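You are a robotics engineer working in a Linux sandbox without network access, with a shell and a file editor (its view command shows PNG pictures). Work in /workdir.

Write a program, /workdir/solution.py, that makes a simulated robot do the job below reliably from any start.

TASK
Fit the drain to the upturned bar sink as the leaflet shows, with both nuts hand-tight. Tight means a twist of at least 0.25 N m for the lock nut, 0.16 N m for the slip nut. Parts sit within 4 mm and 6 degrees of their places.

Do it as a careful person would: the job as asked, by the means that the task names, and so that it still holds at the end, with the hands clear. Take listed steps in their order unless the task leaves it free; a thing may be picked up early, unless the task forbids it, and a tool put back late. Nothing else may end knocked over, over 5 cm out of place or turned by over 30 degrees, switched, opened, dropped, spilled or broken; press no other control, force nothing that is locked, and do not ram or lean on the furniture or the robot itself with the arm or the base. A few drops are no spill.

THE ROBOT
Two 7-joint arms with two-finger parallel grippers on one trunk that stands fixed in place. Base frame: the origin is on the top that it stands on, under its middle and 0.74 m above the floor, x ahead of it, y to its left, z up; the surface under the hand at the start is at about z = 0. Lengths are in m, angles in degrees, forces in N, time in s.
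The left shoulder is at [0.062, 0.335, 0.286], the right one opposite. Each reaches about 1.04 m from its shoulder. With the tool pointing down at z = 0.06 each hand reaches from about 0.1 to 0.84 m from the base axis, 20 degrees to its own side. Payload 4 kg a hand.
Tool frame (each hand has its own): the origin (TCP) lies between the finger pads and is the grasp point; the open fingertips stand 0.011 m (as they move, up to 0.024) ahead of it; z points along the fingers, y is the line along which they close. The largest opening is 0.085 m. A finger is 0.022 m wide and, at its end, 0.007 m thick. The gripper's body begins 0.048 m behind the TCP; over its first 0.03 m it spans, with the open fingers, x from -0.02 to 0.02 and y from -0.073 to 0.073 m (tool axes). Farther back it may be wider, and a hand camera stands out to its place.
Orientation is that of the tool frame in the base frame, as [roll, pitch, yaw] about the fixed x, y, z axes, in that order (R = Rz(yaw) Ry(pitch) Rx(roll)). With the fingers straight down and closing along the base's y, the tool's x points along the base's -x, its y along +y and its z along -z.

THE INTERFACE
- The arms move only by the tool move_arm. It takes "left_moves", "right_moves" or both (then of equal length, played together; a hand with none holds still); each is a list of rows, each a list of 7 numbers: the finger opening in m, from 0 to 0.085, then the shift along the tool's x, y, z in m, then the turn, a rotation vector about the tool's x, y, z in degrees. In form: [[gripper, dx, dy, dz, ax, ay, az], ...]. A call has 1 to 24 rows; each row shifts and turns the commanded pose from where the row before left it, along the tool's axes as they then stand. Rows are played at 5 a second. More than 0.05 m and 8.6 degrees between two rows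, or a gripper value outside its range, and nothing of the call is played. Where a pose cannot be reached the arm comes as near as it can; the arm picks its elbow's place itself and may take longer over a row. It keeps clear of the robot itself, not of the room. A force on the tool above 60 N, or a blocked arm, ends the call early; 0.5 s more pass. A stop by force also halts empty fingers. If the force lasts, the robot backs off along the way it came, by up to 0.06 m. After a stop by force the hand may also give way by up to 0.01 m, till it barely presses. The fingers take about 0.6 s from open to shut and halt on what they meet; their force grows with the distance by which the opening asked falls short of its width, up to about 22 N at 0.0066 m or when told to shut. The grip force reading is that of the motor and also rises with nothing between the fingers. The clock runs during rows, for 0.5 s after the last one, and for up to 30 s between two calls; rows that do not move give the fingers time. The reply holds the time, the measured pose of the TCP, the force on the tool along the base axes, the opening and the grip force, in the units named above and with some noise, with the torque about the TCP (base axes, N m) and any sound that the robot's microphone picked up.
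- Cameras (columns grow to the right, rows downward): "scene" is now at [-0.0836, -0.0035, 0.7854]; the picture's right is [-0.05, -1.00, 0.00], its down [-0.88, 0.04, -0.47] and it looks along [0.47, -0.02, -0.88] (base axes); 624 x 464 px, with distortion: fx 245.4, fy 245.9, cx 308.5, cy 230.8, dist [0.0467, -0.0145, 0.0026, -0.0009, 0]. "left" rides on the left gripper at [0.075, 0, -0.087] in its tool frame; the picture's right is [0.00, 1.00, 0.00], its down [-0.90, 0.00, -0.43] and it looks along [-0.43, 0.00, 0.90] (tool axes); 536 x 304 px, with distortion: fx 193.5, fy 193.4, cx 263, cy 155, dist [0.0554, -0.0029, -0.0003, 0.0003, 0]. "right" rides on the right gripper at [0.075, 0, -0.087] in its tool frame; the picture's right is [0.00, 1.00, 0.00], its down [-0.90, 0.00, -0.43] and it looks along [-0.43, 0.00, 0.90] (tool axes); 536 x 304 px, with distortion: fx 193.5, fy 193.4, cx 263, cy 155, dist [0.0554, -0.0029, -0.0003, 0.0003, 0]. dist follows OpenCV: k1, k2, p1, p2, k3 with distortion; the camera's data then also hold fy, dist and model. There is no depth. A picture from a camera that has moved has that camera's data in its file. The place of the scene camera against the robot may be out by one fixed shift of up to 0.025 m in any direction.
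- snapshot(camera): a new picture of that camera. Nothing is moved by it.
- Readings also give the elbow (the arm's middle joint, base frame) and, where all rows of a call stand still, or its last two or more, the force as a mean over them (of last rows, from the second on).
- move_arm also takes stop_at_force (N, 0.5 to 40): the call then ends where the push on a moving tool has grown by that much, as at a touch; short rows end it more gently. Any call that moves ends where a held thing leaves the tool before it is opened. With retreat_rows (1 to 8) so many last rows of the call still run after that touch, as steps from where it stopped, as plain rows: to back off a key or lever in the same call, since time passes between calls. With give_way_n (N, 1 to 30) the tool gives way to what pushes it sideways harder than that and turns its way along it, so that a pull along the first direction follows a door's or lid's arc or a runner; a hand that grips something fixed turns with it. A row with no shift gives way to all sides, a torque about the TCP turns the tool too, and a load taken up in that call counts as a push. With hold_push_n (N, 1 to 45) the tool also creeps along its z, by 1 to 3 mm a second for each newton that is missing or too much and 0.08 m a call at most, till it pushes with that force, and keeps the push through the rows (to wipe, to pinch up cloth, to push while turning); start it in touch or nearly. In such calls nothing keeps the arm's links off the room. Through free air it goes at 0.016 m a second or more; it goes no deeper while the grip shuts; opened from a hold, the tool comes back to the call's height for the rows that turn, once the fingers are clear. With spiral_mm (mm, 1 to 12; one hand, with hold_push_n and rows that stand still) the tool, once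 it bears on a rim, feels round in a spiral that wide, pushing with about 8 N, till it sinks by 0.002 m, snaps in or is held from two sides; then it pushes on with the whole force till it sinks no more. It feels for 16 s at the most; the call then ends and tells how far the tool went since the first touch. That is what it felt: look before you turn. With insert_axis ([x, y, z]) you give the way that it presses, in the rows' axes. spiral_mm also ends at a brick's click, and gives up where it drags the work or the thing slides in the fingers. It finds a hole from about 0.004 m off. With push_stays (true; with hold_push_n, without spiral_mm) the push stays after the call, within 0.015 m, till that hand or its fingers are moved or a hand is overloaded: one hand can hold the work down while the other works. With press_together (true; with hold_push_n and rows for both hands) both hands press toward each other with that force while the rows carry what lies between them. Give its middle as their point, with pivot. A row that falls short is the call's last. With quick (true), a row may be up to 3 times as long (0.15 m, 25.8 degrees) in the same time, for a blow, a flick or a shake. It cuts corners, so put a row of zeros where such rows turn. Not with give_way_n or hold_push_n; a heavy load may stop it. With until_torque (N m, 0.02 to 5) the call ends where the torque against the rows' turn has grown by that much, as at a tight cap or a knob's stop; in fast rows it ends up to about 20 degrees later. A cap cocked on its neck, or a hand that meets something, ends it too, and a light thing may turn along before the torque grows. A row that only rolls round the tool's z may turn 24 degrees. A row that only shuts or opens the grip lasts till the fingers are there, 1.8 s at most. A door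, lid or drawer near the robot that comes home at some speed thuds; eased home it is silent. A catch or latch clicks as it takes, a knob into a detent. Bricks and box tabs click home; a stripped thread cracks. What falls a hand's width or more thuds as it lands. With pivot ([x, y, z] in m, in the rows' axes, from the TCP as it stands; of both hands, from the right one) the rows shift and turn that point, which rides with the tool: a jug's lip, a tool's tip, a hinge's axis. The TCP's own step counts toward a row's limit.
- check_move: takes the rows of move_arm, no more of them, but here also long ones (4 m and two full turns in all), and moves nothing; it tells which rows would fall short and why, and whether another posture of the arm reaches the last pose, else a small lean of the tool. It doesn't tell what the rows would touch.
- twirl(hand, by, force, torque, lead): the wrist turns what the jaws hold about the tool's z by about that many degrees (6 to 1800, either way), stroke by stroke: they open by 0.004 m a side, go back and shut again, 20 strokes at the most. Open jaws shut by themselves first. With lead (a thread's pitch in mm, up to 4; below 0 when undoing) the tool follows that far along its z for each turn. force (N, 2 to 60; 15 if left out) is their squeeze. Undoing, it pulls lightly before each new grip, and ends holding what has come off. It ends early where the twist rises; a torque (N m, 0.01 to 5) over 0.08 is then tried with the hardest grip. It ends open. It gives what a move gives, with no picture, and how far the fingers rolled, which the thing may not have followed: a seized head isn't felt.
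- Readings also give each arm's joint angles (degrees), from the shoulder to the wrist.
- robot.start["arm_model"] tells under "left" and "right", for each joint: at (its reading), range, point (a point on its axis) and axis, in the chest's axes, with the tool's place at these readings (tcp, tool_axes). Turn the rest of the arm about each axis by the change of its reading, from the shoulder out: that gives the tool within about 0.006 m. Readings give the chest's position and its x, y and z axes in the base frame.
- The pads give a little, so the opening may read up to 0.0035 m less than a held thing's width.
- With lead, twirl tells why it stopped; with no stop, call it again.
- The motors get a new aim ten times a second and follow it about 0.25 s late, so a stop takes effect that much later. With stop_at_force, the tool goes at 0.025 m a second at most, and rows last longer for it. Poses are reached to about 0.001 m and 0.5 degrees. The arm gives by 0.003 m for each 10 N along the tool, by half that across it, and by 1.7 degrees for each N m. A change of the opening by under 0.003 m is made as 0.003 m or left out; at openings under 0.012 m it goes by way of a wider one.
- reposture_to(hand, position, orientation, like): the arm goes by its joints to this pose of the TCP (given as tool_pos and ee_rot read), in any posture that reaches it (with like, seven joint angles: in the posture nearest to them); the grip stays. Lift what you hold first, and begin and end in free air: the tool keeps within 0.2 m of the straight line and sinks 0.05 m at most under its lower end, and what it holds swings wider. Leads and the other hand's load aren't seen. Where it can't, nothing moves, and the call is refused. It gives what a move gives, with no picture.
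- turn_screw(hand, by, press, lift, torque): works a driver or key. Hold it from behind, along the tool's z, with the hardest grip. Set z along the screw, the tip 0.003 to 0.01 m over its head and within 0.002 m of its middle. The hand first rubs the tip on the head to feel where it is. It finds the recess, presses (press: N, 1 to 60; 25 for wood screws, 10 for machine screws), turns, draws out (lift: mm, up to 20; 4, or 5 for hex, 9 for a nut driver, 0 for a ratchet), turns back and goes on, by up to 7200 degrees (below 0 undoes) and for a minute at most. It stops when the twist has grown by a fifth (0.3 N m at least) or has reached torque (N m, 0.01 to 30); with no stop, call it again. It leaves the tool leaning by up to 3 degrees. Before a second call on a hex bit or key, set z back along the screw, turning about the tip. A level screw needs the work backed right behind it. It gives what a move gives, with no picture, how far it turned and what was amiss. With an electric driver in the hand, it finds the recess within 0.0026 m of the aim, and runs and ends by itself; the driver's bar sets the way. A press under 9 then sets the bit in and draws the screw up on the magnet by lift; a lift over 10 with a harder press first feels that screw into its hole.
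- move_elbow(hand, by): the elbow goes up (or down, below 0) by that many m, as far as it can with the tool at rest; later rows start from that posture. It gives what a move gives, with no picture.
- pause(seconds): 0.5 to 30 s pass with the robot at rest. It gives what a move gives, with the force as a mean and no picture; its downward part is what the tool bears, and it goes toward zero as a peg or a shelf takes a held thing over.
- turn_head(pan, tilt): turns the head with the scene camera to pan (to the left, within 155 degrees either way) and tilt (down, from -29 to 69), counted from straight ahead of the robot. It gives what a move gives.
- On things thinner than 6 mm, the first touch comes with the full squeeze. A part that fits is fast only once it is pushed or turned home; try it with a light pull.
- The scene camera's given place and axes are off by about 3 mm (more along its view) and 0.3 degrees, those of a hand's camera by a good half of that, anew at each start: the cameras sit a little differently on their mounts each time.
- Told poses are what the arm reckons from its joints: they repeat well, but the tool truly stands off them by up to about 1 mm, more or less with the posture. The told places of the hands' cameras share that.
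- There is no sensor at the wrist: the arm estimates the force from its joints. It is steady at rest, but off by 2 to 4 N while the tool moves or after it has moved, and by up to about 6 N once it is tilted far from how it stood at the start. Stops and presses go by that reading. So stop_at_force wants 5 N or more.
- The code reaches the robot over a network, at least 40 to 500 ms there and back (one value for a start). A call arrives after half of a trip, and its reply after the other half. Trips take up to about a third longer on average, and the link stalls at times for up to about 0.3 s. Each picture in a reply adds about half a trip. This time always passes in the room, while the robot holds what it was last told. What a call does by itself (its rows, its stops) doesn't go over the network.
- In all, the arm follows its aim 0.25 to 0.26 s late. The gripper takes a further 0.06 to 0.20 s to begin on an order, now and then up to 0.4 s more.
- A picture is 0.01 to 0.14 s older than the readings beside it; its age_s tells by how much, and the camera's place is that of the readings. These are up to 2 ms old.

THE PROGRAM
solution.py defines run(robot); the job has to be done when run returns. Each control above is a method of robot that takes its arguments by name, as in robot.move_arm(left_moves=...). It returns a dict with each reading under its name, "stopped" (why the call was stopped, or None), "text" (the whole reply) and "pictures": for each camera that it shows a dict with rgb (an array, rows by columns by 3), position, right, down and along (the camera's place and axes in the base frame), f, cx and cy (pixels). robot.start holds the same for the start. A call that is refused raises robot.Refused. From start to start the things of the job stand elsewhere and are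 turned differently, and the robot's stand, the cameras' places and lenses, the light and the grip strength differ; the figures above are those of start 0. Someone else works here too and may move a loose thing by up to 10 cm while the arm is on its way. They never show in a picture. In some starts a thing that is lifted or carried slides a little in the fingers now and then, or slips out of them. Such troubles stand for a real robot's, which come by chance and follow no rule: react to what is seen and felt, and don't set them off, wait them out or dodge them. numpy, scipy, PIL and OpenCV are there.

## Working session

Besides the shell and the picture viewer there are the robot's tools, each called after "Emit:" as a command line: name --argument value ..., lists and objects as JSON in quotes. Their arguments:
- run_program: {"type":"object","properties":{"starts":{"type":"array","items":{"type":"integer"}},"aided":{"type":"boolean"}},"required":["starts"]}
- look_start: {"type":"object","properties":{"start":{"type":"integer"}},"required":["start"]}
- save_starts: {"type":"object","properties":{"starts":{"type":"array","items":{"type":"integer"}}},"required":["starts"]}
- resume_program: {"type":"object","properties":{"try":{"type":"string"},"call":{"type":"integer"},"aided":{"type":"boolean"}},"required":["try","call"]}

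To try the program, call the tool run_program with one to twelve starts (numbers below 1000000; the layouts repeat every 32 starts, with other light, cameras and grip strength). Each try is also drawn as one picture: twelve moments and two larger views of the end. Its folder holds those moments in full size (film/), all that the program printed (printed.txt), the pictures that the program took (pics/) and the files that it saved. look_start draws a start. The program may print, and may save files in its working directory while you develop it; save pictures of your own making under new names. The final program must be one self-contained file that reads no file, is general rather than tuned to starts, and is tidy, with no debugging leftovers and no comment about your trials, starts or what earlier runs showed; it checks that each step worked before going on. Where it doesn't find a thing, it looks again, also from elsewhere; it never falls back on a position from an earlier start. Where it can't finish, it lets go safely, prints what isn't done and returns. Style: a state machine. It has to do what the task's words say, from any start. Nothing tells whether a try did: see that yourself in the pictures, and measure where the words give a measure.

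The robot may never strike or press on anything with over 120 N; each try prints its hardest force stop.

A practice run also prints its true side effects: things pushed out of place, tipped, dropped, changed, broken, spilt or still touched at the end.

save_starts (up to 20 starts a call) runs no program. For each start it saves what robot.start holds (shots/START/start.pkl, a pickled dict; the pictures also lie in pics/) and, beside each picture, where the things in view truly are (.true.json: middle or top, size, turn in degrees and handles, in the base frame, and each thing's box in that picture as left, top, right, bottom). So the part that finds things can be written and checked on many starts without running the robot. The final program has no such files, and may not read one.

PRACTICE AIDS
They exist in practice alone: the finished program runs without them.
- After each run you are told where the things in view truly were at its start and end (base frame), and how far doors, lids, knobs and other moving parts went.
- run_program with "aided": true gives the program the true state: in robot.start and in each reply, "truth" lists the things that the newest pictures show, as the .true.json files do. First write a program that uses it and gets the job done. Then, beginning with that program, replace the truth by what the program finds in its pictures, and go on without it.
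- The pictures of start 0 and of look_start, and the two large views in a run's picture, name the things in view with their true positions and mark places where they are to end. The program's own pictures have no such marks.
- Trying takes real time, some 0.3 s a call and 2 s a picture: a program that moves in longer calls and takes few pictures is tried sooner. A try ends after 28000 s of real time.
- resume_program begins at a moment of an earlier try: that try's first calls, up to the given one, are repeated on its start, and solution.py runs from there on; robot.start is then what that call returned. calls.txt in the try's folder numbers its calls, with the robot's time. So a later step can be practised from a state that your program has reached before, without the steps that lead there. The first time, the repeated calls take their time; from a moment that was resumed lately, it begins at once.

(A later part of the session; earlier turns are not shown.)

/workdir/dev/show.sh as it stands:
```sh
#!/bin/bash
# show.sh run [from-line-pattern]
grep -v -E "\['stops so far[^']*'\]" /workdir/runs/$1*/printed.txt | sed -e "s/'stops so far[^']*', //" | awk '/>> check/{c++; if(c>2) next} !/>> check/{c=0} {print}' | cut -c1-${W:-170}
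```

```bash
cd /workdir; dev/show.sh 023_start1 | sed -n 1,330p | grep -v "locate_sink True"
```

```text
== survey [rubber gasket] call 0 t=0
    8 right travel [ 0.277 -0.455  0.38 ] yaw -30 lean 0 q [-27, -9, 2, 101, 0, 88, 0]
    14 left travel [0.301 0.395 0.38 ] yaw 15 lean 0 q [-9, -9, 5, 101, 1, 88, -1]
    15 best_match rubber gasket e1 0.98 at [294.8, 354.1, 18.0] tilt 0 err [-6.2, 2.1, -0.5] (true tilt 0)
    15 best_match rubber gasket e1 0.98 at [294.8, 354.2, 18.0] tilt 0 err [-6.2, 2.2, -0.5] (true tilt 0)
    15 best_match tailpiece e1 0.50 at [304.1, 49.6, 127.0] tilt 0 err [157.1, 374.6, 127.0] (true tilt 0)
== find [rubber gasket] call 15 t=32
    19 left travel [ 0.366 -0.006  0.256] yaw -111 lean 25 q [25, 19, -8, 99, -26, 60, 91]
    23 left travel [ 0.344 -0.007  0.256] yaw -51 lean 25 q [52, 6, 4, 116, -3, 33, 4]
    27 left travel [ 0.333 -0.035  0.256] yaw 9 lean 25 q [83, 18, 18, 100, 22, 57, -86]
    28 calibrate 3 views [0.1, -0.2, 2.1] [ 0.05 -0.03  0.01] sink [361.9, -30.1]
    33 left travel [0.343 0.367 0.175] yaw 15 lean 0 q [-1, 8, 7, 126, -1, 46, -6]
    34 best_match rubber gasket e3 0.98 at [302.5, 353.4, 18.0] tilt 0 err [1.5, 1.4, -0.5] (true tilt 0)
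== pick [rubber gasket] call 34 t=68
    37 left travel [0.357 0.359 0.112] yaw -57 lean -16 q [4, 24, -4, 122, 19, 46, 35]
    38 again 0.97 at [303.3, 352.6, 18.0] tilt 0 err [2.3, 0.6, -0.5] (true tilt 0)
    40 left feel_toward False left [0.3, -0.3, -0.0] F [-0.3, -0.5, 0.4]
    42 again 0.86 at [303.1, 352.0, 18.0] tilt 0 err [2.1, 0.0, -0.5] (true tilt 0)
    43 left grasp opening 0.0113 force 36.2 held [2.9, 48.5, 22.6] slant -16
== place [rubber gasket] call 44 t=93
    48 left travel [ 0.406 -0.009  0.241] yaw -60 lean -16 q [40, 39, -13, 66, 10, 92, 7]
    49 fit_held kept at [361.5, -30.3, 218.5] tilt 0 err [0.5, -1.3, -0.0] (true tilt 0)
    51 left feel_toward False left [0.3, -0.5, -0.5] F [-0.6, -1.3, 0.5] foot 0.1612
== check [rubber gasket] call 53 t=111
    56 right travel [ 0.237 -0.507  0.38 ] yaw -45 lean 0 q [-33, -9, 10, 101, 1, 88, -2]
    59 left travel [ 0.384 -0.067  0.232] yaw -60 lean -12 q [45, 41, -14, 63, 10, 89, 2]
    60 fit_seated rubber gasket 126.7 true [0.359, -0.03, 0.129] [0.127, 0.13] tilt 0 yaw -70.0
== find [friction ring] call 60 t=117
    64 left travel [0.382 0.187 0.175] yaw -60 lean 0 q [13, 17, -13, 114, 5, 50, 31]
    65 best_match friction ring e3 0.98 at [358.0, 227.5, 18.0] tilt 0 err [2.0, -0.5, -0.0] (true tilt 0)
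== pick [friction ring] call 65 t=124
    69 left travel [0.145 0.477 0.38 ] yaw 60 lean 0 q [-31, -22, 16, 109, 6, 92, -14]
    74 right travel [ 0.386 -0.047  0.257] yaw -35 lean 0 q [36, 20, -6, 92, 2, 68, -78]
    78 right travel [ 0.341 -0.051  0.256] yaw 45 lean 25 q [28, 0, -17, 122, 1, 32, -1]
    83 right travel [ 0.343 -0.006  0.257] yaw 125 lean 0 q [44, 20, -6, 92, 2, 68, 74]
    84 calibrate 3 views [0.5, -0.1, 3.8] [0.08 0.1  0.01] sink [360.2, -30.7]
    87 right travel [0.32  0.195 0.114] yaw 115 lean 8 q [56, 44, -7, 78, -2, 53, 55]
    88 again 0.98 at [355.6, 226.9, 18.0] tilt 0 err [-0.4, -1.1, -0.0] (true tilt 0)
    90 right feel_toward False left [-0.6, 0.3, 0.6] F [-0.3, -1.1, 0.0]
    92 again 0.97 at [356.2, 227.2, 18.0] tilt 0 err [0.2, -0.8, -0.0] (true tilt 0)
    93 right grasp opening 0.0119 force 36.6 held [1.0, 48.5, 21.4] slant 8
== place [friction ring] call 94 t=180
    98 right travel [ 0.32  -0.058  0.239] yaw 120 lean 8 q [33, 13, -7, 106, -7, 60, 83]
    99 fit_held kept at [360.4, -31.2, 217.2] tilt 0 err [-0.5, 0.8, 0.2] (true tilt 0)
    102 right feel_toward False left [0.8, -0.4, 0.5] F [1.6, 1.8, -0.5] foot 0.1625
== check [friction ring] call 104 t=200
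    107 right travel [0.338 0.006 0.235] yaw 120 lean -12 q [55, 25, -4, 89, 13, 72, 56]
    108 fit_seated friction ring 129.2 true [0.359, -0.031, 0.131] [0.13, 0.132] tilt 0 yaw -62.0
== find [lock shell] call 108 t=204
    111 right travel [ 0.406 -0.251  0.175] yaw 90 lean 0 q [18, 16, 6, 115, -2, 49, 80]
    112 best_match lock shell e3 0.89 at [410.1, -294.4, 0.0] tilt 0 err [-0.9, -0.4, 0.0] (true tilt 0)
== pick [lock shell] call 112 t=209
    118 right travel [ 0.422 -0.314  0.127] yaw -60 lean -16 q [-1, 28, 10, 110, -21, 55, -36]
    119 again 0.89 at [411.1, -294.4, -0.0] tilt 0 err [0.1, -0.4, -0.0] (true tilt 0)
    121 right feel_toward False left [-0.3, 0.1, -0.3] F [2.4, 0.0, 1.2]
    123 again 0.93 at [410.9, -294.5, -0.0] tilt 0 err [-0.1, -0.5, -0.0] (true tilt 0)
    124 right grasp opening 0.0577 force 36.8 held [12.3, 0.0, 54.2] slant -16
== place [lock shell] call 125 t=236
    129 right travel [ 0.362 -0.032  0.274] yaw -45 lean -16 q [32, 19, -2, 92, -15, 73, -74]
    130 fit_held kept at [360.1, -31.0, 217.4] tilt 0 err [0.1, -0.9, -0.6] (true tilt 0)
    133 right feel_toward False left [0.2, -0.0, -3.3] F [-0.4, 0.4, 5.1] foot 0.1313
== check [lock shell] call 135 t=255
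    138 right travel [ 0.39  -0.061  0.237] yaw -45 lean -12 q [30, 22, -1, 94, -13, 68, -70]
    139 fit_seated lock shell 131.6 true [0.36, -0.03, 0.153] [0.132, 0.174] tilt 0 yaw -164.0
== find [lock nut] call 139 t=259
    142 right travel [ 0.561 -0.376  0.175] yaw -60 lean 0 q [2, 33, 12, 87, -8, 61, -48]
    143 best_match slip nut e1 0.71 at [537.8, -337.3, 6.1] tilt 6 err [312.2, -84.0, 5.5] (true tilt 0)
    143 best_match lock nut e3 0.03 at [565.7, -343.2, 42.5] tilt 65 err [32.6, -6.6, 39.4] (true tilt 0)
    147 right travel [ 0.225 -0.616  0.38 ] yaw -60 lean 0 q [-50, 2, 11, 91, 0, 87, 1]
    148 best_match lock nut e1 0.00 ([0.535, -0.333, 0.005], 0)
    150 best_match lock nut e2 0.60 at [500.5, -323.8, 45.0] tilt 90 err [-38.5, 11.2, 40.0] (true tilt 0)
    153 right travel [ 0.526 -0.367  0.175] yaw -60 lean 0 q [-6, 29, -2, 94, 2, 57, -57]
    154 best_match lock nut e3 0.13 at [555.0, -362.3, 45.0] tilt 90 err [16.3, -26.7, 40.0] (true tilt 0)
    157 right travel [ 0.225 -0.616  0.38 ] yaw -60 lean 0 q [-48, 2, 12, 91, 0, 87, 1]
    159 best_match lock nut e2 0.00 ([0.535, -0.333, 0.005], 0)
    161 best_match lock nut e2 0.00 ([0.535, -0.333, 0.005], 0)
    166 right travel [ 0.396 -0.066  0.302] yaw -45 lean 0 q [34, 17, -5, 87, 2, 76, -84]
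    167 best_match lock nut e3 0.00 ([0.535, -0.333, 0.005], 0)
    170 right travel [ 0.485 -0.435  0.175] yaw -45 lean 0 q [-10, 25, 5, 100, -3, 55, -28]
    171 best_match lock nut e3 0.89 at [535.8, -334.3, 0.0] tilt 0 err [0.8, -1.3, -0.5] (true tilt 0)
== pick [lock nut] call 171 t=384
    174 right travel [ 0.536 -0.334  0.096] yaw 0 lean 0 q [-5, 37, -6, 97, 5, 46, -4]
    175 again 0.89 at [535.2, -333.1, 0.0] tilt 0 err [0.2, -0.1, -0.5] (true tilt 0)
    177 right feel_toward False left [-0.2, 0.2, -0.5] F [1.2, 0.1, 0.8]
    180 again 0.88 at [535.5, -333.2, -0.0] tilt 0 err [0.5, -0.2, -0.5] (true tilt 0)
    181 right grasp opening 0.0571 force 36.7 held [-0.6, 0.0, 21.1] slant 0
== place [lock nut] call 182 t=412
    186 right travel [ 0.361 -0.031  0.239] yaw 0 lean 0 q [36, 20, -11, 96, 4, 65, -49]
    187 fit_held kept at [359.6, -31.0, 218.2] tilt 0 err [0.6, 0.0, -0.3] (true tilt 0)
    190 right feel_toward False left [-0.7, -0.2, -3.6] F [-0.2, -1.2, 6.5] foot 0.1826
== check [lock nut] call 192 t=430
    195 right travel [ 0.403 -0.03   0.288] yaw 0 lean -12 q [29, 28, -11, 74, -2, 87, -39]
    196 fit_seated lock nut 180.0 true [0.36, -0.03, 0.187] [0.183, 0.192] tilt 0 yaw -54.0
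== tighten_lock_nut [lock nut] call 196 t=434
    200 right travel [ 0.361 -0.03   0.242] yaw 45 lean 0 q [41, 20, -6, 95, 2, 65, -2]
    203 right feel_toward False left [0.0, 0.6, -0.3] F [2.0, 0.1, -0.2]
     >> 204 twirl ['fingers rolled: 360.0', 'strokes: 3']
    208 right feel_toward False left [-0.0, -0.4, -0.1] F [1.1, 0.3, 0.4]
     >> 209 twirl ['fingers rolled: 360.0', 'strokes: 3']
    213 right feel_toward False left [-0.2, 0.4, -0.2] F [3.1, -0.1, -2.4]
     >> 214 twirl ['fingers rolled: 360.0', 'strokes: 3']
    218 right feel_toward False left [0.2, -0.2, -0.0] F [1.1, -1.4, 0.5]
     >> 219 twirl ['fingers rolled: 360.0', 'strokes: 3']
    223 right feel_toward False left [0.1, -0.5, -0.1] F [1.9, -1.1, -2.2]
     >> 224 twirl ['fingers rolled: 11.0', 'strokes: 2', 'stopped: the twist at the wrist rose to the torque asked for']
== confirm [lock nut] call 226 t=592
    229 right travel [ 0.391 -0.001  0.288] yaw 45 lean -12 q [48, 32, 6, 68, -3, 93, 2]
    230 fit_seated lock nut 174.5 true [0.361, -0.03, 0.178] [0.174, 0.183] tilt 0 yaw -74.0
== find [tailpiece washer] call 230 t=596
    235 right travel [ 0.252 -0.452  0.175] yaw 15 lean 0 q [-22, 0, 11, 135, 0, 45, 48]
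    236 best_match tailpiece washer e3 0.93 at [202.5, -463.8, 0.0] tilt 0 err [0.5, 0.2, -0.2] (true tilt 0)
== pick [tailpiece washer] call 236 t=606
    240 right travel [ 0.212 -0.497  0.099] yaw -75 lean -24 q [-50, 28, 10, 124, -13, 53, -5]
    241 again 0.96 at [202.8, -463.7, 0.0] tilt 0 err [0.8, 0.3, -0.2] (true tilt 0)
    243 right feel_toward False left [-0.3, 0.5, -0.6] F [2.0, 0.1, -0.4]
    245 again 0.92 at [202.7, -463.1, -0.0] tilt 0 err [0.7, 0.9, -0.3] (true tilt 0)
     >> 246 move_arm ['stopped in row 1 (right hand): the force on the tool passed its limit at 60 N (the readings are from after the']
Setback: the jaws did not close on the tailpiece washer.
== recover [tailpiece washer] call 246 t=625
== find [tailpiece washer] call 247 t=627
    250 right travel [ 0.216 -0.511  0.175] yaw -75 lean 0 q [-38, 2, 12, 133, -1, 45, -23]
    251 best_match tailpiece washer e3 0.97 at [199.6, -455.5, 0.0] tilt 0 err [0.6, 0.5, -0.2] (true tilt 0)
== pick [tailpiece washer] call 251 t=630
    254 right travel [ 0.217 -0.473  0.102] yaw -45 lean -16 q [-39, 21, 6, 132, -4, 44, 3]
    255 again 0.96 at [199.7, -455.2, 0.0] tilt 0 err [0.7, 0.8, -0.2] (true tilt 0)
    258 right feel_toward False left [-0.1, 0.4, -0.2] F [1.2, 0.0, -0.3]
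    260 again 0.93 at [199.1, -455.0, 0.0] tilt 0 err [0.1, 1.0, -0.2] (true tilt 0)
    261 right grasp opening 0.0328 force 37.0 held [4.4, 0.0, 32.5] slant -16
     >> 262 move_arm ['stopped in row 2 (right hand): the held thing left the tool; the commanded pose is now the measured one']
Setback: the tailpiece washer slipped out of the jaws.
== recover [tailpiece washer] call 262 t=648
== find [tailpiece washer] call 263 t=650
    266 right travel [ 0.234 -0.49   0.175] yaw -45 lean 0 q [-36, 2, 8, 133, -1, 45, -1]
    267 best_match tailpiece washer e3 0.94 at [205.4, -449.0, 0.0] tilt 0 err [0.4, -0.0, -0.2] (true tilt 0)
== pick [tailpiece washer] call 267 t=653
    270 right travel [ 0.222 -0.466  0.102] yaw -45 lean -16 q [-36, 21, 7, 132, -5, 44, 2]
    271 again 0.96 at [205.4, -448.9, 0.0] tilt 0 err [0.4, 0.1, -0.2] (true tilt 0)
    273 right feel_toward False left [-0.2, 0.4, 0.2] F [3.3, 1.4, -0.1]
    275 again 0.00 at [205.4, -448.9, 0.0] tilt 0 err [41.4, 63.1, -0.2] (true tilt 0)
    275 best_match tailpiece washer e3 0.85 at [164.5, -511.6, -0.0] tilt 0 err [0.5, 0.4, -0.3] (true tilt 0)
== pick [tailpiece washer] call 276 t=669
    279 right travel [ 0.182 -0.529  0.102] yaw -45 lean -16 q [-46, 23, 11, 128, -2, 45, 14]
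    280 again 0.96 at [164.9, -511.5, -0.0] tilt 0 err [0.9, 0.5, -0.3] (true tilt 0)
    283 right feel_toward False left [-0.5, 0.7, 0.3] F [2.4, 0.1, -0.7]
    286 again 0.92 at [164.6, -511.0, -0.0] tilt 0 err [0.6, 1.0, -0.3] (true tilt 0)
    287 right grasp opening 0.0345 force 36.9 held [5.5, 0.0, 29.9] slant -16
== place [tailpiece washer] call 288 t=687
    292 right travel [ 0.363 -0.033  0.248] yaw -45 lean -16 q [23, 22, -13, 94, -13, 68, -75]
    293 fit_held kept at [361.6, -31.2, 218.4] tilt 0 err [0.6, -0.3, 0.2] (true tilt 1)
     >> 296 move_arm ['stopped in row 6 (right hand): the force on the tool changed by as much as was asked; the commanded pose now l']
    296 right feel_toward True left [0.3, -0.2, -3.5] F [0.3, 0.8, 0.9] foot 0.1905
== check [tailpiece washer] call 298 t=706
    301 right travel [ 0.391 -0.061  0.296] yaw -45 lean -12 q [23, 20, -11, 86, -8, 77, -76]
    302 fit_seated tailpiece washer 190.2 true [0.361, -0.03, 0.196] [0.191, 0.202] tilt 0 yaw -101.0
== find [tailpiece] call 302 t=710
    311 right travel [ 0.06 -0.66  0.38] yaw -90 lean 0 q [-66, 2, 25, 92, -1, 87, 1]
    316 left travel [ 0.195 -0.311  0.175] yaw 15 lean 0 q [73, 56, -15, 42, 13, 83, -98]
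    317 best_match tailpiece e3 0.91 at [149.0, -324.6, -0.0] tilt 0 err [2.0, 0.4, -0.0] (true tilt 0)
== pick [tailpiece] call 317 t=743
    321 left travel [ 0.194 -0.313  0.134] yaw 15 lean -32 q [59, 62, -14, 46, -19, 79, -77]
    322 again 0.87 at [148.0, -324.9, -0.2] tilt 2 err [2.2, 0.3, -0.2] (true tilt 0)
    324 left feel_toward False left [0.8, -0.3, 0.3] F [-0.3, 0.2, -0.1]
    326 again 0.51 at [148.1, -325.1, -0.2] tilt 2 err [2.2, 0.2, -0.2] (true tilt 0)
    326 best_match tailpiece e3 0.47 at [147.9, -325.1, -0.9] tilt 0 err [1.0, -0.2, -0.9] (true tilt 0)
    327 left grasp opening 0.0377 force 37.4 held [32.1, 0.0, 62.8] slant -30
== place [tailpiece] call 328 t=781
    332 left travel [ 0.364 -0.029  0.298] yaw 30 lean -30 q [26, 32, -11, 74, -22, 88, -63]
    333 fit_held kept at [360.9, -30.4, 227.6] tilt 0 err [1.9, 0.7, -0.4] (true tilt 2)
     >> 335 move_arm ['stopped in row 7 (left hand): the force on the tool changed by as much as was asked; the commanded pose now li']
    335 left feel_toward True left [-0.0, -0.3, -4.4] F [-1.0, 1.5, 0.3] foot 0.1954
== check [tailpiece] call 337 t=797
    340 left travel [0.414 0.001 0.291] yaw 30 lean -22 q [26, 32, -8, 70, -15, 88, -62]
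    341 fit_seated tailpiece 194.2 true [0.36, -0.03, 0.233] [0.195, 0.271] tilt 0 yaw 99.0
== find [slip nut] call 341 t=800
    345 left travel [ 0.276 -0.241  0.175] yaw 15 lean 0 q [67, 47, -4, 59, 4, 74, -86]
    346 best_match slip nut e3 0.97 at [227.5, -253.9, 0.0] tilt 0 err [1.5, 0.1, -0.5] (true tilt 0)
== pick [slip nut] call 346 t=808
    349 left travel [ 0.228 -0.254  0.098] yaw 15 lean -0 q [72, 51, -4, 66, 4, 63, -91]
    350 again 0.94 at [227.6, -254.6, 0.0] tilt 0 err [1.6, -0.6, -0.5] (true tilt 0)
    353 left feel_toward False left [-0.2, -0.6, 0.7] F [-0.3, -1.2, -0.2]
    355 again 0.77 at [227.7, -254.5, -0.0] tilt 0 err [1.7, -0.5, -0.5] (true tilt 0)
    356 left grasp opening 0.0571 force 36.4 held [-0.3, 0.0, 22.5] slant 0
== place [slip nut] call 357 t=825
    361 left travel [ 0.363 -0.029  0.318] yaw 15 lean 0 q [47, 22, -4, 76, 2, 81, -66]
    362 fit_held kept at [363.3, -30.3, 295.5] tilt 0 err [2.3, 0.7, 0.0] (true tilt 0)
    365 left feel_toward False left [0.0, 1.0, 0.3] F [0.0, -1.1, 0.7] foot 0.2052
== check [slip nut] call 367 t=846
    370 left travel [ 0.403 -0.018  0.297] yaw 15 lean -12 q [36, 31, -5, 69, -7, 88, -55]
    371 fit_seated slip nut 190.1 true [0.361, -0.03, 0.199] [0.192, 0.207] tilt 0 yaw 26.0
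== tighten_slip_nut [slip nut] call 371 t=849
    375 left travel [ 0.319 -0.004  0.255] yaw -30 lean 45 q [55, 4, -19, 134, 80, 31, -112]
    379 left feel_toward False left [-0.5, -0.9, -0.6] F [-0.8, -0.8, -0.2]
    383 left stroke 100 False opening 0.0568 M [-0.39, -0.08, 0.16] F [-6.1, 2.3, -1.5]
     >> 388 move_arm ['stopped in row 13 (left hand): the torque grew by the amount asked; the commanded pose is now the measured one']
    388 left stroke 83 True opening 0.0580 M [-0.32, -0.34, 0.3] F [-1.6, -2.9, -0.8]
     >> 394 move_arm ['stopped in row 14 (left hand): the torque grew by the amount asked; the commanded pose is now the measured one']
    394 left stroke 97 True opening 0.0571 M [-0.28, 0.04, 0.27] F [-2.6, -0.3, 0.6]
    400 left stroke 100 False opening 0.0580 M [-0.43, -0.35, 0.24] F [-6.1, 2.5, -0.3]
    405 left stroke 100 False opening 0.0568 M [-0.45, -0.13, 0.3] F [-5.5, 4.7, -1.2]
     >> 411 move_arm ['stopped in row 14 (left hand): the torque grew by the amount asked; the commanded pose is now the measured one']
    411 left stroke 100 True opening 0.0580 M [-0.43, -0.19, 0.3] F [-1.6, -0.8, -1.4]
     >> 417 move_arm ['stopped in row 14 (left hand): the torque grew by the amount asked; the commanded pose is now the measured one']
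    417 left stroke 101 True opening 0.0568 M [-0.05, -0.22, 0.37] F [-1.8, 0.2, -0.1]
     >> 422 move_arm ['stopped in row 14 (left hand): the torque grew by the amount asked; the commanded pose is now the measured one']
    422 left stroke 100 True opening 0.0580 M [0.01, -0.18, 0.41] F [-1.7, -3.6, -0.1]
== confirm [slip nut] call 424 t=975
    429 left travel [ 0.332 -0.061  0.297] yaw -135 lean -12 q [85, 28, 37, 77, 175, -81, -96]
    430 fit_seated slip nut 185.3 true [0.359, -0.026, 0.194] [0.187, 0.202] tilt 0 yaw -42.0
== finish [] call 430 t=983
    441 left travel [0.301 0.395 0.38 ] yaw 15 lean 0 q [66, 35, 133, 102, 154, -102, -128]
The drain is fitted and both nuts are tight.
```

```bash
cd /workdir; wc -l src/*.py dev/*.py; cat dev/build.sh; cat src/a_geom.py src/b_things.py
```

```text
   122 src/a_geom.py
   180 src/b_things.py
   227 src/c_vision.py
   145 src/d_room.py
   310 src/e_arm.py
   165 src/f_eyes.py
   562 src/g_job.py
    34 dev/bench.py
    22 dev/bheld.py
    38 dev/cal.py
    43 dev/calpad.py
    52 dev/ds.py
    55 dev/fake.py
     9 dev/lay.py
   115 dev/lib0.py
    14 dev/mont.py
    12 dev/showfalse.py
    21 dev/t.py
    26 dev/vis.py
    21 dev/x1.py
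    19 dev/x_truth.py
    93 dev/z_dev.py
  2285 total
#!/bin/bash
# build.sh final | dev [extra files]
cd /workdir
if [ "$1" = final ]; then cat src/[a-z]_*.py > solution.py; else shift; cat src/[a-z]_*.py dev/z_dev.py "$@" > solution.py; fi
python3 -c "import ast;ast.parse(open('solution.py').read())" && wc -l solution.py
"""Fit the strainer drain to the upturned bar sink, in the leaflet's order.

Every part of the drain is a turned shape, so it is found by matching the outline of its
profile to the pictures. The sink is found by the two dark pads beside its outlet.
Lengths are in m and angles in degrees, in the base frame unless stated otherwise.
"""
import itertools
from dataclasses import dataclass

import cv2
import numpy as np
from scipy import ndimage
from scipy.spatial import ConvexHull
from scipy.spatial.transform import Rotation

UP = np.array([0.0, 0.0, 1.0])
HANDS = ("left", "right")


# ---------------------------------------------------------------------------- geometry

def length(v):
    return np.linalg.norm(v, axis=-1)


def unit(v):
    return v / (length(v)[..., None] + 1e-12)


def heading(angle):
    return np.array([np.cos(np.radians(angle)), np.sin(np.radians(angle)), 0.0])


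def bearing(v):
    return np.degrees(np.arctan2(v[1], v[0]))


def wrap(angle):
    return (angle + 180) % 360 - 180


def angle_between(a, b):
    return np.degrees(np.arccos(np.clip(unit(a) @ unit(b), -1, 1)))


def turn(vector):
    """The rotation matrix of a rotation vector in degrees."""
    return cv2.Rodrigues(np.radians(np.asarray(vector, float)))[0]


def frame_along(axis):
    """Axes whose z is the given direction."""
    side = unit(np.cross(axis, [0.0, 1.0, 0.0] if abs(axis[1]) < 0.9 else [1.0, 0.0, 0.0]))
    return np.column_stack([side, np.cross(axis, side), axis])


def tipped_to(axis):
    """The least rotation that takes the vertical to this direction."""
    return turn(unit(np.cross(UP, axis)) * angle_between(UP, axis))


def grid(reach, step, axes):
    """Shifts along two axes, within reach."""
    steps = np.arange(-round(reach / step), round(reach / step) + 1) * step
    return np.array(list(itertools.product(steps, steps))) @ np.asarray(axes, float)


def attitude(yaw, lean=0.0):
    """Tool axes: fingers down, camera toward yaw, then leaned about the closing line.

    A positive lean swings the fingers toward yaw and so raises the camera."""
    ahead = heading(yaw)
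    return np.column_stack([ahead, np.cross(-UP, ahead), -UP]) @ turn([0, lean, 0])


def circle(radius, z, count=8):
    return np.array([radius * heading(a) + z * UP for a in np.arange(count) * 360 / count])


@dataclass
class Pose:
    p: np.ndarray
    R: np.ndarray

    def outward(self, points):
        """From this pose's axes to those that it is given in."""
        return np.asarray(points) @ self.R.T + self.p

    def inward(self, points):
        return (np.asarray(points) - self.p) @ self.R

    def moved(self, shift):
        return Pose(self.p + shift, self.R)

    def carrying(self, other):
        return Pose(self.outward(other.p), self.R @ other.R)

    def seen_from(self, other):
        return Pose(other.inward(self.p), other.R.T @ self.R)

    def toward(self, other, share):
        swing = Rotation.from_matrix(self.R.T @ other.R).as_rotvec(degrees=True)
        return Pose(self.p + share * (other.p - self.p), self.R @ turn(share * swing))

    def apart(self, other):
        """Distance and angle to another pose."""
        cosine = (np.trace(self.R.T @ other.R) - 1) / 2
        return length(other.p - self.p), np.degrees(np.arccos(np.clip(cosine, -1, 1)))

    @property
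    def axis(self):
        return self.R[:, 2]

    @property
    def yaw(self):
        return bearing(self.R[:, 1]) + 90

    @property
    def lean(self):
        return np.degrees(np.arctan2(self.axis @ heading(self.yaw), -self.axis[2]))


# ---------------------------------------------------------------------------- the things

SINK_TOP = 0.127
SINK_HALF = (0.132, 0.114)                  # half width of the bowl at the table and on top
PAD_SPAN, PAD_HALF = (0.0647, 0.0985), 0.0596  # a pad's distances from the outlet; half length
REST_TOP = 0.018
OUTLET_TOP = 0.193
PITCH = 0.0022

# Weights of red, green and blue that make a material stand out, and the level it passes.
TINTS = {"black": ((-0.33, -0.33, -0.33), -0.75), "dark": ((-0.33, -0.33, -0.33), -9.0),
         "red": ((1.0, -1.5, 0.0), 0.05), "brass": ((0.0, 1.0, -1.45), 0.02),
         "blue": ((-1.2, 0.0, 1.0), 0.05), "bright": ((0.0, 0.0, 1.0), 0.0),
         "light": ((0.25, 0.4, 0.35), 0.0)}


@dataclass(eq=False)
class Part:
    """A turned part. Its origin is the middle of its foot, the right way up."""
    name: str
    tint: str
    profile: tuple      # corners (radius, height, tone of the face to the next corner)
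    seat: float         # height of its foot where it is put on
    width: float = 0.0  # what the jaws close on
    grip: float = 0.0   # height of the fingertips over its foot

    def __post_init__(self):
        self.profile = np.array(self.profile, float)
        corners = self.profile[:, :2]
        self.radius, self.height = corners.max(axis=0)
        self.cloud = np.vstack([circle(r, z, 12)       # points all over its surface
                                for a, b in zip(corners, np.roll(corners, -1, axis=0))
                                for r, z in np.linspace(a, b, int(length(b - a) / 0.012) + 2)[1:]])

    def radius_at(self, z):
        """The outer radius at these heights; zero above and below the part."""
        outside = self.profile[1:self.profile[:, 1].argmax() + 1]
        return np.interp(z, outside[:, 1], outside[:, 0], left=0, right=0)


def band(inner, outer, height, wall=1.0):
    return (inner, 0, 1), (outer, 0, wall), (outer, height, 1), (inner, height, wall)


OUTLET = Part("outlet", "bright", ((0, 0, 1), (0.0425, 0, 1), (0.0425, 0.010, 1),
                                   (0.023, 0.037, 1), (0.023, 0.066, 1), (0, 0.066, 1)), SINK_TOP)
GASKET = Part("rubber gasket", "black", band(0.043, 0.0538, 0.003), 0.127, 0.011)
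RING = Part("friction ring", "red", band(0.043, 0.054, 0.002), 0.130, 0.011)
SHELL = Part("lock shell", "bright",
             ((0.049, 0, 1), (0.053, 0, 1), (0.053, 0.004, 1), (0.0287, 0.0335, 0.6),
              (0.0287, 0.042, 1), (0.024, 0.042, 0), (0.024, 0.0335, 0)), 0.132, 0.057, 0.033)
LOCK_NUT = Part("lock nut", "brass", band(0.0242, 0.027, 0.009, 0.5), 0.183, 0.057, 0.0015)
WASHER = Part("tailpiece washer", "blue",
              ((0.0152, 0, 1), (0.0166, 0, 0.8), (0.0166, 0.002, 1), (0.0222, 0.002, 0.8),
               (0.0222, 0.0035, 1), (0.0166, 0.0035, 0.8), (0.0166, 0.0115, 1),
               (0.0152, 0.0115, 0.8)), 0.191, 0.034, 0.005)
TAILPIECE = Part("tailpiece", "bright",
                 ((0.0164, 0, 1), (0.022, 0, 0.6), (0.022, 0.002, 0.6), (0.0185, 0.002, 0.6),
                  (0.0185, 0.076, 1), (0.0164, 0.076, 0.2)), 0.195, 0.037, 0.045)
SLIP_NUT = Part("slip nut", "bright",
                ((0.0232, 0, 1), (0.0263, 0, 0), (0.0263, 0.015, 1), (0.02, 0.015, 0),
                 (0.02, 0.012, 0.5), (0.0232, 0.012, 0)), 0.192, 0.057, 0.003)
PARTS = (GASKET, RING, SHELL, LOCK_NUT, WASHER, TAILPIECE, SLIP_NUT)
RINGS = (GASKET, RING)
PERCHED = (TAILPIECE, SLIP_NUT)     # these go onto a part that only lies loose in its place
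WALL = 0.0485       # from the middle of a ring to the middle of its wall
TIGHT_SEAT = {LOCK_NUT: 0.174, SLIP_NUT: 0.185}


def cast(part, origin, rays):
    """How far along each ray the part is met (in its own frame), and that face's tone."""
    r0, z0, tone = part.profile.T[:, :, None]
    r1, z1, _ = np.roll(part.profile, -1, axis=0).T[:, :, None]
    flat = z0 == z1
    with np.errstate(all="ignore"):
        t = (z0 - origin[2]) / rays[:, 2]
        r = np.hypot(origin[0] + t * rays[:, 0], origin[1] + t * rays[:, 1])
        depth = np.where(flat & ((r - r0) * (r - r1) <= 0) & (t > 0), t, np.inf)
        slope = (r1 - r0) / (z1 - z0)
        level = r0 + slope * (origin[2] - z0)
        a = rays[:, 0] ** 2 + rays[:, 1] ** 2 - (slope * rays[:, 2]) ** 2
        b = rays[:, :2] @ origin[:2] - slope * rays[:, 2] * level
        root = np.sqrt(b * b - a * (origin[:2] @ origin[:2] - level ** 2))
        for t in ((-b - root) / a, (-b + root) / a):
            z = origin[2] + t * rays[:, 2]
            met = ~flat & ((z - z0) * (z - z1) <= 0) & (t > 0) & (t < depth)
            depth = np.where(met, t, depth)
    nearest = depth.min(axis=0)
    return nearest, np.where(np.isfinite(nearest), tone[depth.argmin(axis=0), 0], 0.0)


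@dataclass
class Outline:
    """Points on visible edges, in the thing's own frame."""
    points: np.ndarray
    tangents: np.ndarray
    falls: np.ndarray   # the way across the edge in which the tint gets weaker
    free: np.ndarray    # true where the edge borders on whatever lies behind the thing

    def only(self, keep):
        return Outline(self.points[keep], self.tangents[keep], self.falls[keep], self.free[keep])


def part_outline(part, pose, eye, others=(), spacing=0.003):
    """The edges of a part that show from eye; others are (part, pose) that may hide it."""
    origin = pose.inward(eye)
    points, tangents = [], []
    for (r0, z0, _), (r1, z1, _) in zip(part.profile, np.roll(part.profile, -1, axis=0)):
        angles = np.arange(0, 2 * np.pi, spacing / r0)
        spokes = np.column_stack([np.cos(angles), np.sin(angles), 0 * angles])
        points.append(r0 * spokes + z0 * UP)
        tangents.append(np.cross(UP, spokes))
        if abs(z1 - z0) < spacing:
            continue
        cosine = (r0 + (r1 - r0) / (z1 - z0) * (origin[2] - z0)) / (length(origin[:2]) + 1e-9)
        for side in (-1, 1) if abs(cosine) < 1 else ():
            spoke = heading(bearing(origin) + side * np.degrees(np.arccos(cosine)))
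            start, run = r0 * spoke + z0 * UP, (r1 - r0) * spoke + (z1 - z0) * UP
            shares = np.arange(spacing / 2, length(run), spacing)[:, None] / length(run)
            points.append(start + shares * run)
            tangents.append(np.tile(unit(run), (len(shares), 1)))
    points, tangents = np.vstack(points), np.vstack(tangents)
    rays = points - origin
    across = unit(np.cross(rays, tangents))
    (depth_a, tone_a), (depth_b, tone_b) = (cast(part, origin, rays + s * across)
                                            for s in (-1e-4, 1e-4))
    keep = np.abs(np.minimum(depth_a, depth_b) - 1) * length(rays) < 0.004
    keep &= np.abs(tone_a - tone_b) > 0.3
    for other, at in others:
        keep &= cast(other, at.inward(eye), rays @ pose.R.T @ at.R)[0] > 0.995
    falls = across * np.sign(tone_a - tone_b)[:, None]
    return Outline(points, tangents, falls, np.isinf(np.maximum(depth_a, depth_b))).only(keep)


def pad_outline(sink, eye, others=(), spacing=0.004):
    """The edges of the sink's two pads; the sink's x runs from the outlet to a pad."""
    rows = []
    for side in (-1, 1):
        for x, fall in zip(PAD_SPAN, (-1, 1)):
            rows += [(side * x, y, 0.0008, 0, 1, 0, side * fall, 0, 0)
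                     for y in np.arange(0.004 - PAD_HALF, PAD_HALF - 0.003, 1.5 * spacing)]
        for end in (-1, 1):
            rows += [(side * x, end * PAD_HALF, 0.0008, 1, 0, 0, 0, end, 0)
                     for x in np.arange(PAD_SPAN[0] + 0.003, PAD_SPAN[1] - 0.002, spacing / 2)]
    points, tangents, falls = np.hsplit(np.array(rows, float), 3)
    keep = np.ones(len(points), bool)
    for other, at in others:
        keep &= cast(other, at.inward(eye), (sink.outward(points) - eye) @ at.R)[0] > 1
    return Outline(points, tangents, falls, np.ones(len(points), bool)).only(keep)


# ---------------------------------------------------------------------------- the gripper

WIDEST = 0.085
PAD_WIDTH = 0.022
PALM = -0.048
CAMERA = np.array([0.075, 0.0, -0.087])
CAMERA_VIEW = unit(np.array([-0.43, 0.0, 0.90]))


def fingertip(opening):
    """How far the fingertips stand ahead of the TCP."""
    return np.interp(opening, [0, 0.02, 0.034, 0.044, 0.058, 0.07, 0.085],
                     [0.024, 0.0243, 0.0232, 0.0222, 0.0195, 0.0165, 0.011])


def gripper_blocks(opening):
    """Corners of the convex blocks of the fingers, knuckles and palm, in the tool frame."""
    tip, inner = fingertip(opening), opening / 2
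    knuckle = 0.056 + 0.2 * opening
    slices = (((0.011, inner, inner + 0.007, tip), (0.012, inner, inner + 0.015, tip - 0.02),
               (0.013, inner, inner + 0.018, tip - 0.04)),
              ((0.02, inner, inner + 0.024, tip - 0.04), (0.02, 0.01, knuckle, tip - 0.066),
               (0.02, 0.01, knuckle, -0.078)),
              ((0.02, 0, 0.04, PALM), (0.036, 0, 0.04, -0.08)))
    return [np.array([(sx * x, side * y, z) for x, y0, y1, z in block
                      for sx in (-1, 1) for y in (y0, y1)])
            for block in slices for side in (-1, 1)]
```

```bash
cd /workdir; cat src/c_vision.py
```

```text
# ---------------------------------------------------------------------------- pictures

TABLE_COLOUR = np.array([1.25, 1.0, 0.74], np.float32)     # where grey has equal channels


class Picture:
    """A colour-balanced picture and its camera. mount corrects the camera's told place."""

    def __init__(self, data, mount, hand=None, opening=None):
        self.told = Pose(np.array(data["position"], float),
                         np.column_stack([data[k] for k in ("right", "down", "along")]))
        self.focal = np.array([data["f"], data.get("fy", data["f"])])
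        self.middle = np.array([data["cx"], data["cy"]])
        self.lens = np.array(data.get("dist", np.zeros(5)), float)
        self.hand, self.opening = hand, opening
        self.remount(mount)
        self.size = np.array(data["rgb"].shape[1::-1])
        self.cover = np.zeros(data["rgb"].shape[:2], np.uint8)      # 1 gripper, 2 border
        if hand is not None:
            for block in gripper_blocks(opening):
                corners = self.pixels(hand.outward(block), clip=False).round().astype(np.int32)
                cv2.fillConvexPoly(self.cover, cv2.convexHull(corners), 1)
            self.cover = cv2.dilate(self.cover, np.ones((5, 5), np.uint8))
        self.cover = np.pad(self.cover[3:-3, 3:-3], 3, constant_values=2)
        self.balance(data["rgb"].astype(np.float32) + 1)
        self.slopes = {}

    def remount(self, mount):
        self.camera = self.told.carrying(Pose(mount[:3], turn(mount[3:])))

    def balance(self, rgb):
        """Scale the colours by the table's, and note where the bare table shows."""
        soft = cv2.blur(rgb, (3, 3))
        red, blue = np.log(soft[..., 0] / soft[..., 1]), np.log(soft[..., 2] / soft[..., 1])
        brown = (red > 0.1) & (red < 0.45) & (blue < -0.15) & (blue > -0.55) & (soft[..., 1] > 45)
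        table = np.median(soft[brown], axis=0) if brown.mean() > 0.02 else 115 * TABLE_COLOUR
        self.colour = rgb * (TABLE_COLOUR / table)
        self.table = ((np.abs(red - np.log(table[0] / table[1])) < 0.075)
                      & (np.abs(blue - np.log(table[2] / table[1])) < 0.12)
                      & (np.abs(np.log(soft[..., 1] / table[1])) < 0.45))

    def pixels(self, points, clip=True):
        local = self.camera.inward(points)
        depth = np.maximum(local[..., 2], 1e-3)
        x, y = local[..., 0] / depth, local[..., 1] / depth
        r2 = np.minimum(x * x + y * y, 3.0)
        k1, k2, p1, p2, k3 = self.lens
        scale = 1 + r2 * (k1 + r2 * (k2 + r2 * k3)) + 2 * (p1 * y + p2 * x) * (r2 < 3)
        uv = np.stack([x * scale + p2 * r2, y * scale + p1 * r2], -1) * self.focal + self.middle
        return np.clip(uv, 0, self.size - 1) if clip else uv

    def at(self, image, uv):
        index = (uv + 0.5).astype(np.intp)
        return image[index[..., 1], index[..., 0]]

    def sees(self, points, uv=None):
        """Which points are in the picture and not behind the gripper."""
        cover = self.at(self.cover, self.pixels(points) if uv is None else uv)
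        if self.hand is None:
            return cover == 0
        between_jaws = np.abs((points - self.hand.p) @ self.hand.R[:, 1]) < self.opening / 2
        return cover <= between_jaws

    def shows_table(self, points):
        """Whether bare table shows where these points would be."""
        return np.mean(self.sees(points) & self.at(self.table, self.pixels(points))) > 0.8

    def ground(self, z, step):
        """Points on the level z, one for each step x step pixels."""
        uv = np.mgrid[2:self.size[0] - 2:step, 2:self.size[1] - 2:step].reshape(2, -1).T
        uv = uv[self.at(self.cover, uv) == 0]
        matrix = np.array([[self.focal[0], 0, self.middle[0]], [0, self.focal[1], self.middle[1]],
                           [0, 0, 1]])
        flat = cv2.undistortPoints(uv[:, None].astype(float), matrix, self.lens)[:, 0]
        rays = np.column_stack([flat, np.ones(len(flat))]) @ self.camera.R.T
        rays = rays[unit(rays)[:, 2] < -0.3]
        return self.camera.p + rays * ((z - self.camera.p[2]) / rays[:, 2:])

    def tinted(self, tint):
        return self.colour @ np.array(TINTS[tint][0], np.float32)

    def slope(self, tint):
        """Per pixel, the way in which the tint falls off: a vector of length 0 to 1."""
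        if tint not in self.slopes:
            field = cv2.GaussianBlur(np.maximum(self.tinted(tint), TINTS[tint][1]), (0, 0), 0.8)
            fall = -np.dstack(np.gradient(field)[::-1])
            weak = 0.05 if tint in ("bright", "dark", "light") else 0.02
            self.slopes[tint] = fall / np.hypot(length(fall), weak)[..., None]
        return self.slopes[tint]

    def trace(self, outline, pose):
        """An outline's pixels, and its normals toward the weaker tint."""
        uv, along, across = (self.pixels(pose.outward(outline.points + 1e-4 * step), clip=False)
                             for step in (0, outline.tangents, outline.falls))
        normals = unit(along - uv) @ np.array([[0.0, 1.0], [-1.0, 0.0]])
        return uv, normals * np.sign(np.sum(normals * (across - uv), axis=1))[:, None]

    def match(self, outline, pose, tint, shifts=np.zeros((1, 3)), either=False):
        """How well the outline lies on edges, from 0 to 1, for each shift of the pose.

        With either, a border against the background may be darker or brighter."""
        if len(outline.points) < 8:
            return np.zeros(len(shifts))
        points = pose.outward(outline.points) + shifts[:, None]
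        uv, normals = self.pixels(points), self.trace(outline, pose)[1]
        agree = np.zeros(uv.shape[:2])
        for name, own in ((tint, outline.free), ("light", ~outline.free)):
            agree[:, own] = np.sum(self.at(self.slope(name), uv[:, own]) * normals[own], axis=-1)
        agree = np.where(outline.free & either, np.abs(agree), agree)
        seen = self.sees(points, uv)
        return np.sum(agree * seen, axis=1) / np.maximum(seen.sum(axis=1), 0.5 * len(normals))

    def edges(self, outline, pose, tint, reach, either=False):
        """The edges within reach pixels of an outline: model points, pixels and normals."""
        outline = outline.only(self.sees(pose.outward(outline.points)))
        uv, normals = self.trace(outline, pose)
        steps = np.arange(-reach - 1, reach + 1.1, 0.5)
        line = uv[:, None] + steps[:, None] * normals[:, None]
        values = np.where(outline.free[:, None], *(
            ndimage.map_coordinates(cv2.GaussianBlur(self.tinted(name), (0, 0), 0.6),
                                    [line[..., 1], line[..., 0]], order=1)
            for name in (tint, "light")))
        fall, steps = values[:, :-2] - values[:, 2:], steps[1:-1]
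        fall = np.where((outline.free & either)[:, None], np.abs(fall), fall)
        peaks = (fall[:, 1:-1] >= fall[:, :-2]) & (fall[:, 1:-1] > fall[:, 2:]) & (fall[:, 1:-1] > 0.025)
        merit = peaks * np.sqrt(np.abs(fall[:, 1:-1])) / (1 + (steps[1:-1] / reach) ** 2)
        best, found = merit.argmax(axis=1) + 1, peaks.any(axis=1)
        before, top, after = (fall[np.arange(len(uv)), best + k] for k in (-1, 0, 1))
        offset = steps[best] + 0.25 * (before - after) / np.minimum(before - 2 * top + after, -1e-9)
        return outline.points[found], (uv + offset[:, None] * normals)[found], normals[found]


def solve(misses, x, spread):
    """Robust least squares on misses in pixels, with a prior of that spread about zero."""
    for _ in range(4):
        miss = misses(x)
        slopes = np.column_stack([(misses(x + step) - miss) * 100 for step in np.diag(spread / 100)])
        weighted = slopes.T / (1 + (miss / 0.6) ** 2)
        x = x - spread * np.linalg.solve(weighted @ slopes + 2 * np.eye(len(x)),
                                         weighted @ miss + 2 * x / spread)
    return x


def edge_misses(picture, pose, edges):
    points, uv, normals = edges
    return np.sum((picture.pixels(pose.outward(points), clip=False) - uv) * normals, axis=1)


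def nudged(pose, x, axes=np.eye(3), pivot=np.zeros(3)):
    """The pose shifted by x[:3] and turned by x[3:] along axes, about a point of its own."""
    R = turn(axes @ x[3:]) @ pose.R
    return Pose(pose.outward(pivot) + axes @ x[:3] - R @ pivot, R)


def fit(picture, outline_at, tint, guess, spread, axes=np.eye(3), pivot=np.zeros(3), either=False):
    """Draw a pose onto the edges in a picture. Gives the pose and its match."""
    x, spread, pose = np.zeros(6), np.maximum(spread, 1e-6), guess
    for reach in (3, 2, 1.5):
        edges = picture.edges(outline_at(pose), pose, tint, reach, either)
        x = solve(lambda x: edge_misses(picture, nudged(guess, x, axes, pivot), edges), x, spread)
        pose = nudged(guess, x, axes, pivot)
    return pose, picture.match(outline_at(pose), pose, tint, either=either)[0]


def fit_part(picture, part, guess, spread, others=(), axes=np.eye(3), either=False):
    return fit(picture, lambda pose: part_outline(part, pose, picture.camera.p, others, 0.002),
               part.tint, guess, spread, axes, part.height / 2 * UP, either)


def fit_sink(picture, guess, others=()):
    return fit(picture, lambda pose: pad_outline(pose, picture.camera.p, others), "dark", guess,
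               (0.03, 0.03, 0, 0, 0, 10))


def search_sink(picture):
    """Where in a picture the sink's top is most likely to be."""
    cell, half = 0.004, 28
    x, y = np.mgrid[-0.2:1.0:cell, -0.8:0.8:cell]
    level = np.dstack([x, y, np.full_like(x, SINK_TOP)])
    uv = picture.pixels(level).astype(np.float32)
    flat = cv2.remap(np.minimum(picture.tinted("bright"), 1.6), uv[..., 0], uv[..., 1],
                     cv2.INTER_LINEAR)
    flat[~picture.sees(level)] = 1.0
    offsets = np.dstack(np.mgrid[-half:half + 1, -half:half + 1]) * cell
    best = (-np.inf, None)
    for yaw in range(0, 180, 5):
        out, along = np.abs(offsets @ heading(yaw)[:2]), np.abs(offsets @ heading(yaw + 90)[:2])
        pads = (out > PAD_SPAN[0]) & (out < PAD_SPAN[1]) & (along < PAD_HALF)
        steel = ~pads & (np.maximum(out, along) < 0.108) & (length(offsets) > 0.06)
        dark, bright, square = (cv2.filter2D(image, -1, (mask / mask.sum()).astype(np.float32))
                                for image, mask in ((flat, pads), (flat, steel), (flat ** 2, steel)))
        merit = bright - dark - np.sqrt(np.maximum(square - bright ** 2, 0))
        peak = np.unravel_index(merit.argmax(), merit.shape)
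        if merit[peak] > best[0]:
            best = (merit[peak], Pose(level[peak], turn(yaw * UP)))
    return best[1]


def lying(part, middle, axis):
    """The pose of a part with this axis that rests on the level of middle, below that point."""
    R = frame_along(axis)
    rise = np.max(-(part.profile[:, 1] - part.height / 2) * axis[2]
                  + part.profile[:, 0] * length(axis[:2]))
    return Pose(middle + rise * UP - part.height / 2 * axis, R)


def search_part(picture, part, axis, spots):
    """The best few of the spots for a part that rests there with this axis: match and pose."""
    if not len(spots):
        return []
    either = spots[0, 2] >= SINK_TOP - 0.001
    tiles = (picture.pixels(spots) // 64) @ [1, 100]
    merit = np.zeros(len(spots))
    for tile in np.unique(tiles):
        here = np.flatnonzero(tiles == tile)
        middle = spots[here].mean(axis=0)
        pose = lying(part, middle, axis)
        outline = part_outline(part, pose, picture.camera.p, (), part.radius / 4.5)
        merit[here] = picture.match(outline, pose, part.tint, spots[here] - middle, either)
    poses = []
    while len(poses) < 6 and merit.max() > 0.28:
        best = spots[merit.argmax()]
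        poses.append((merit.max(), lying(part, best, axis)))
        merit[length(spots - best) < 0.015] = 0
    return poses
```

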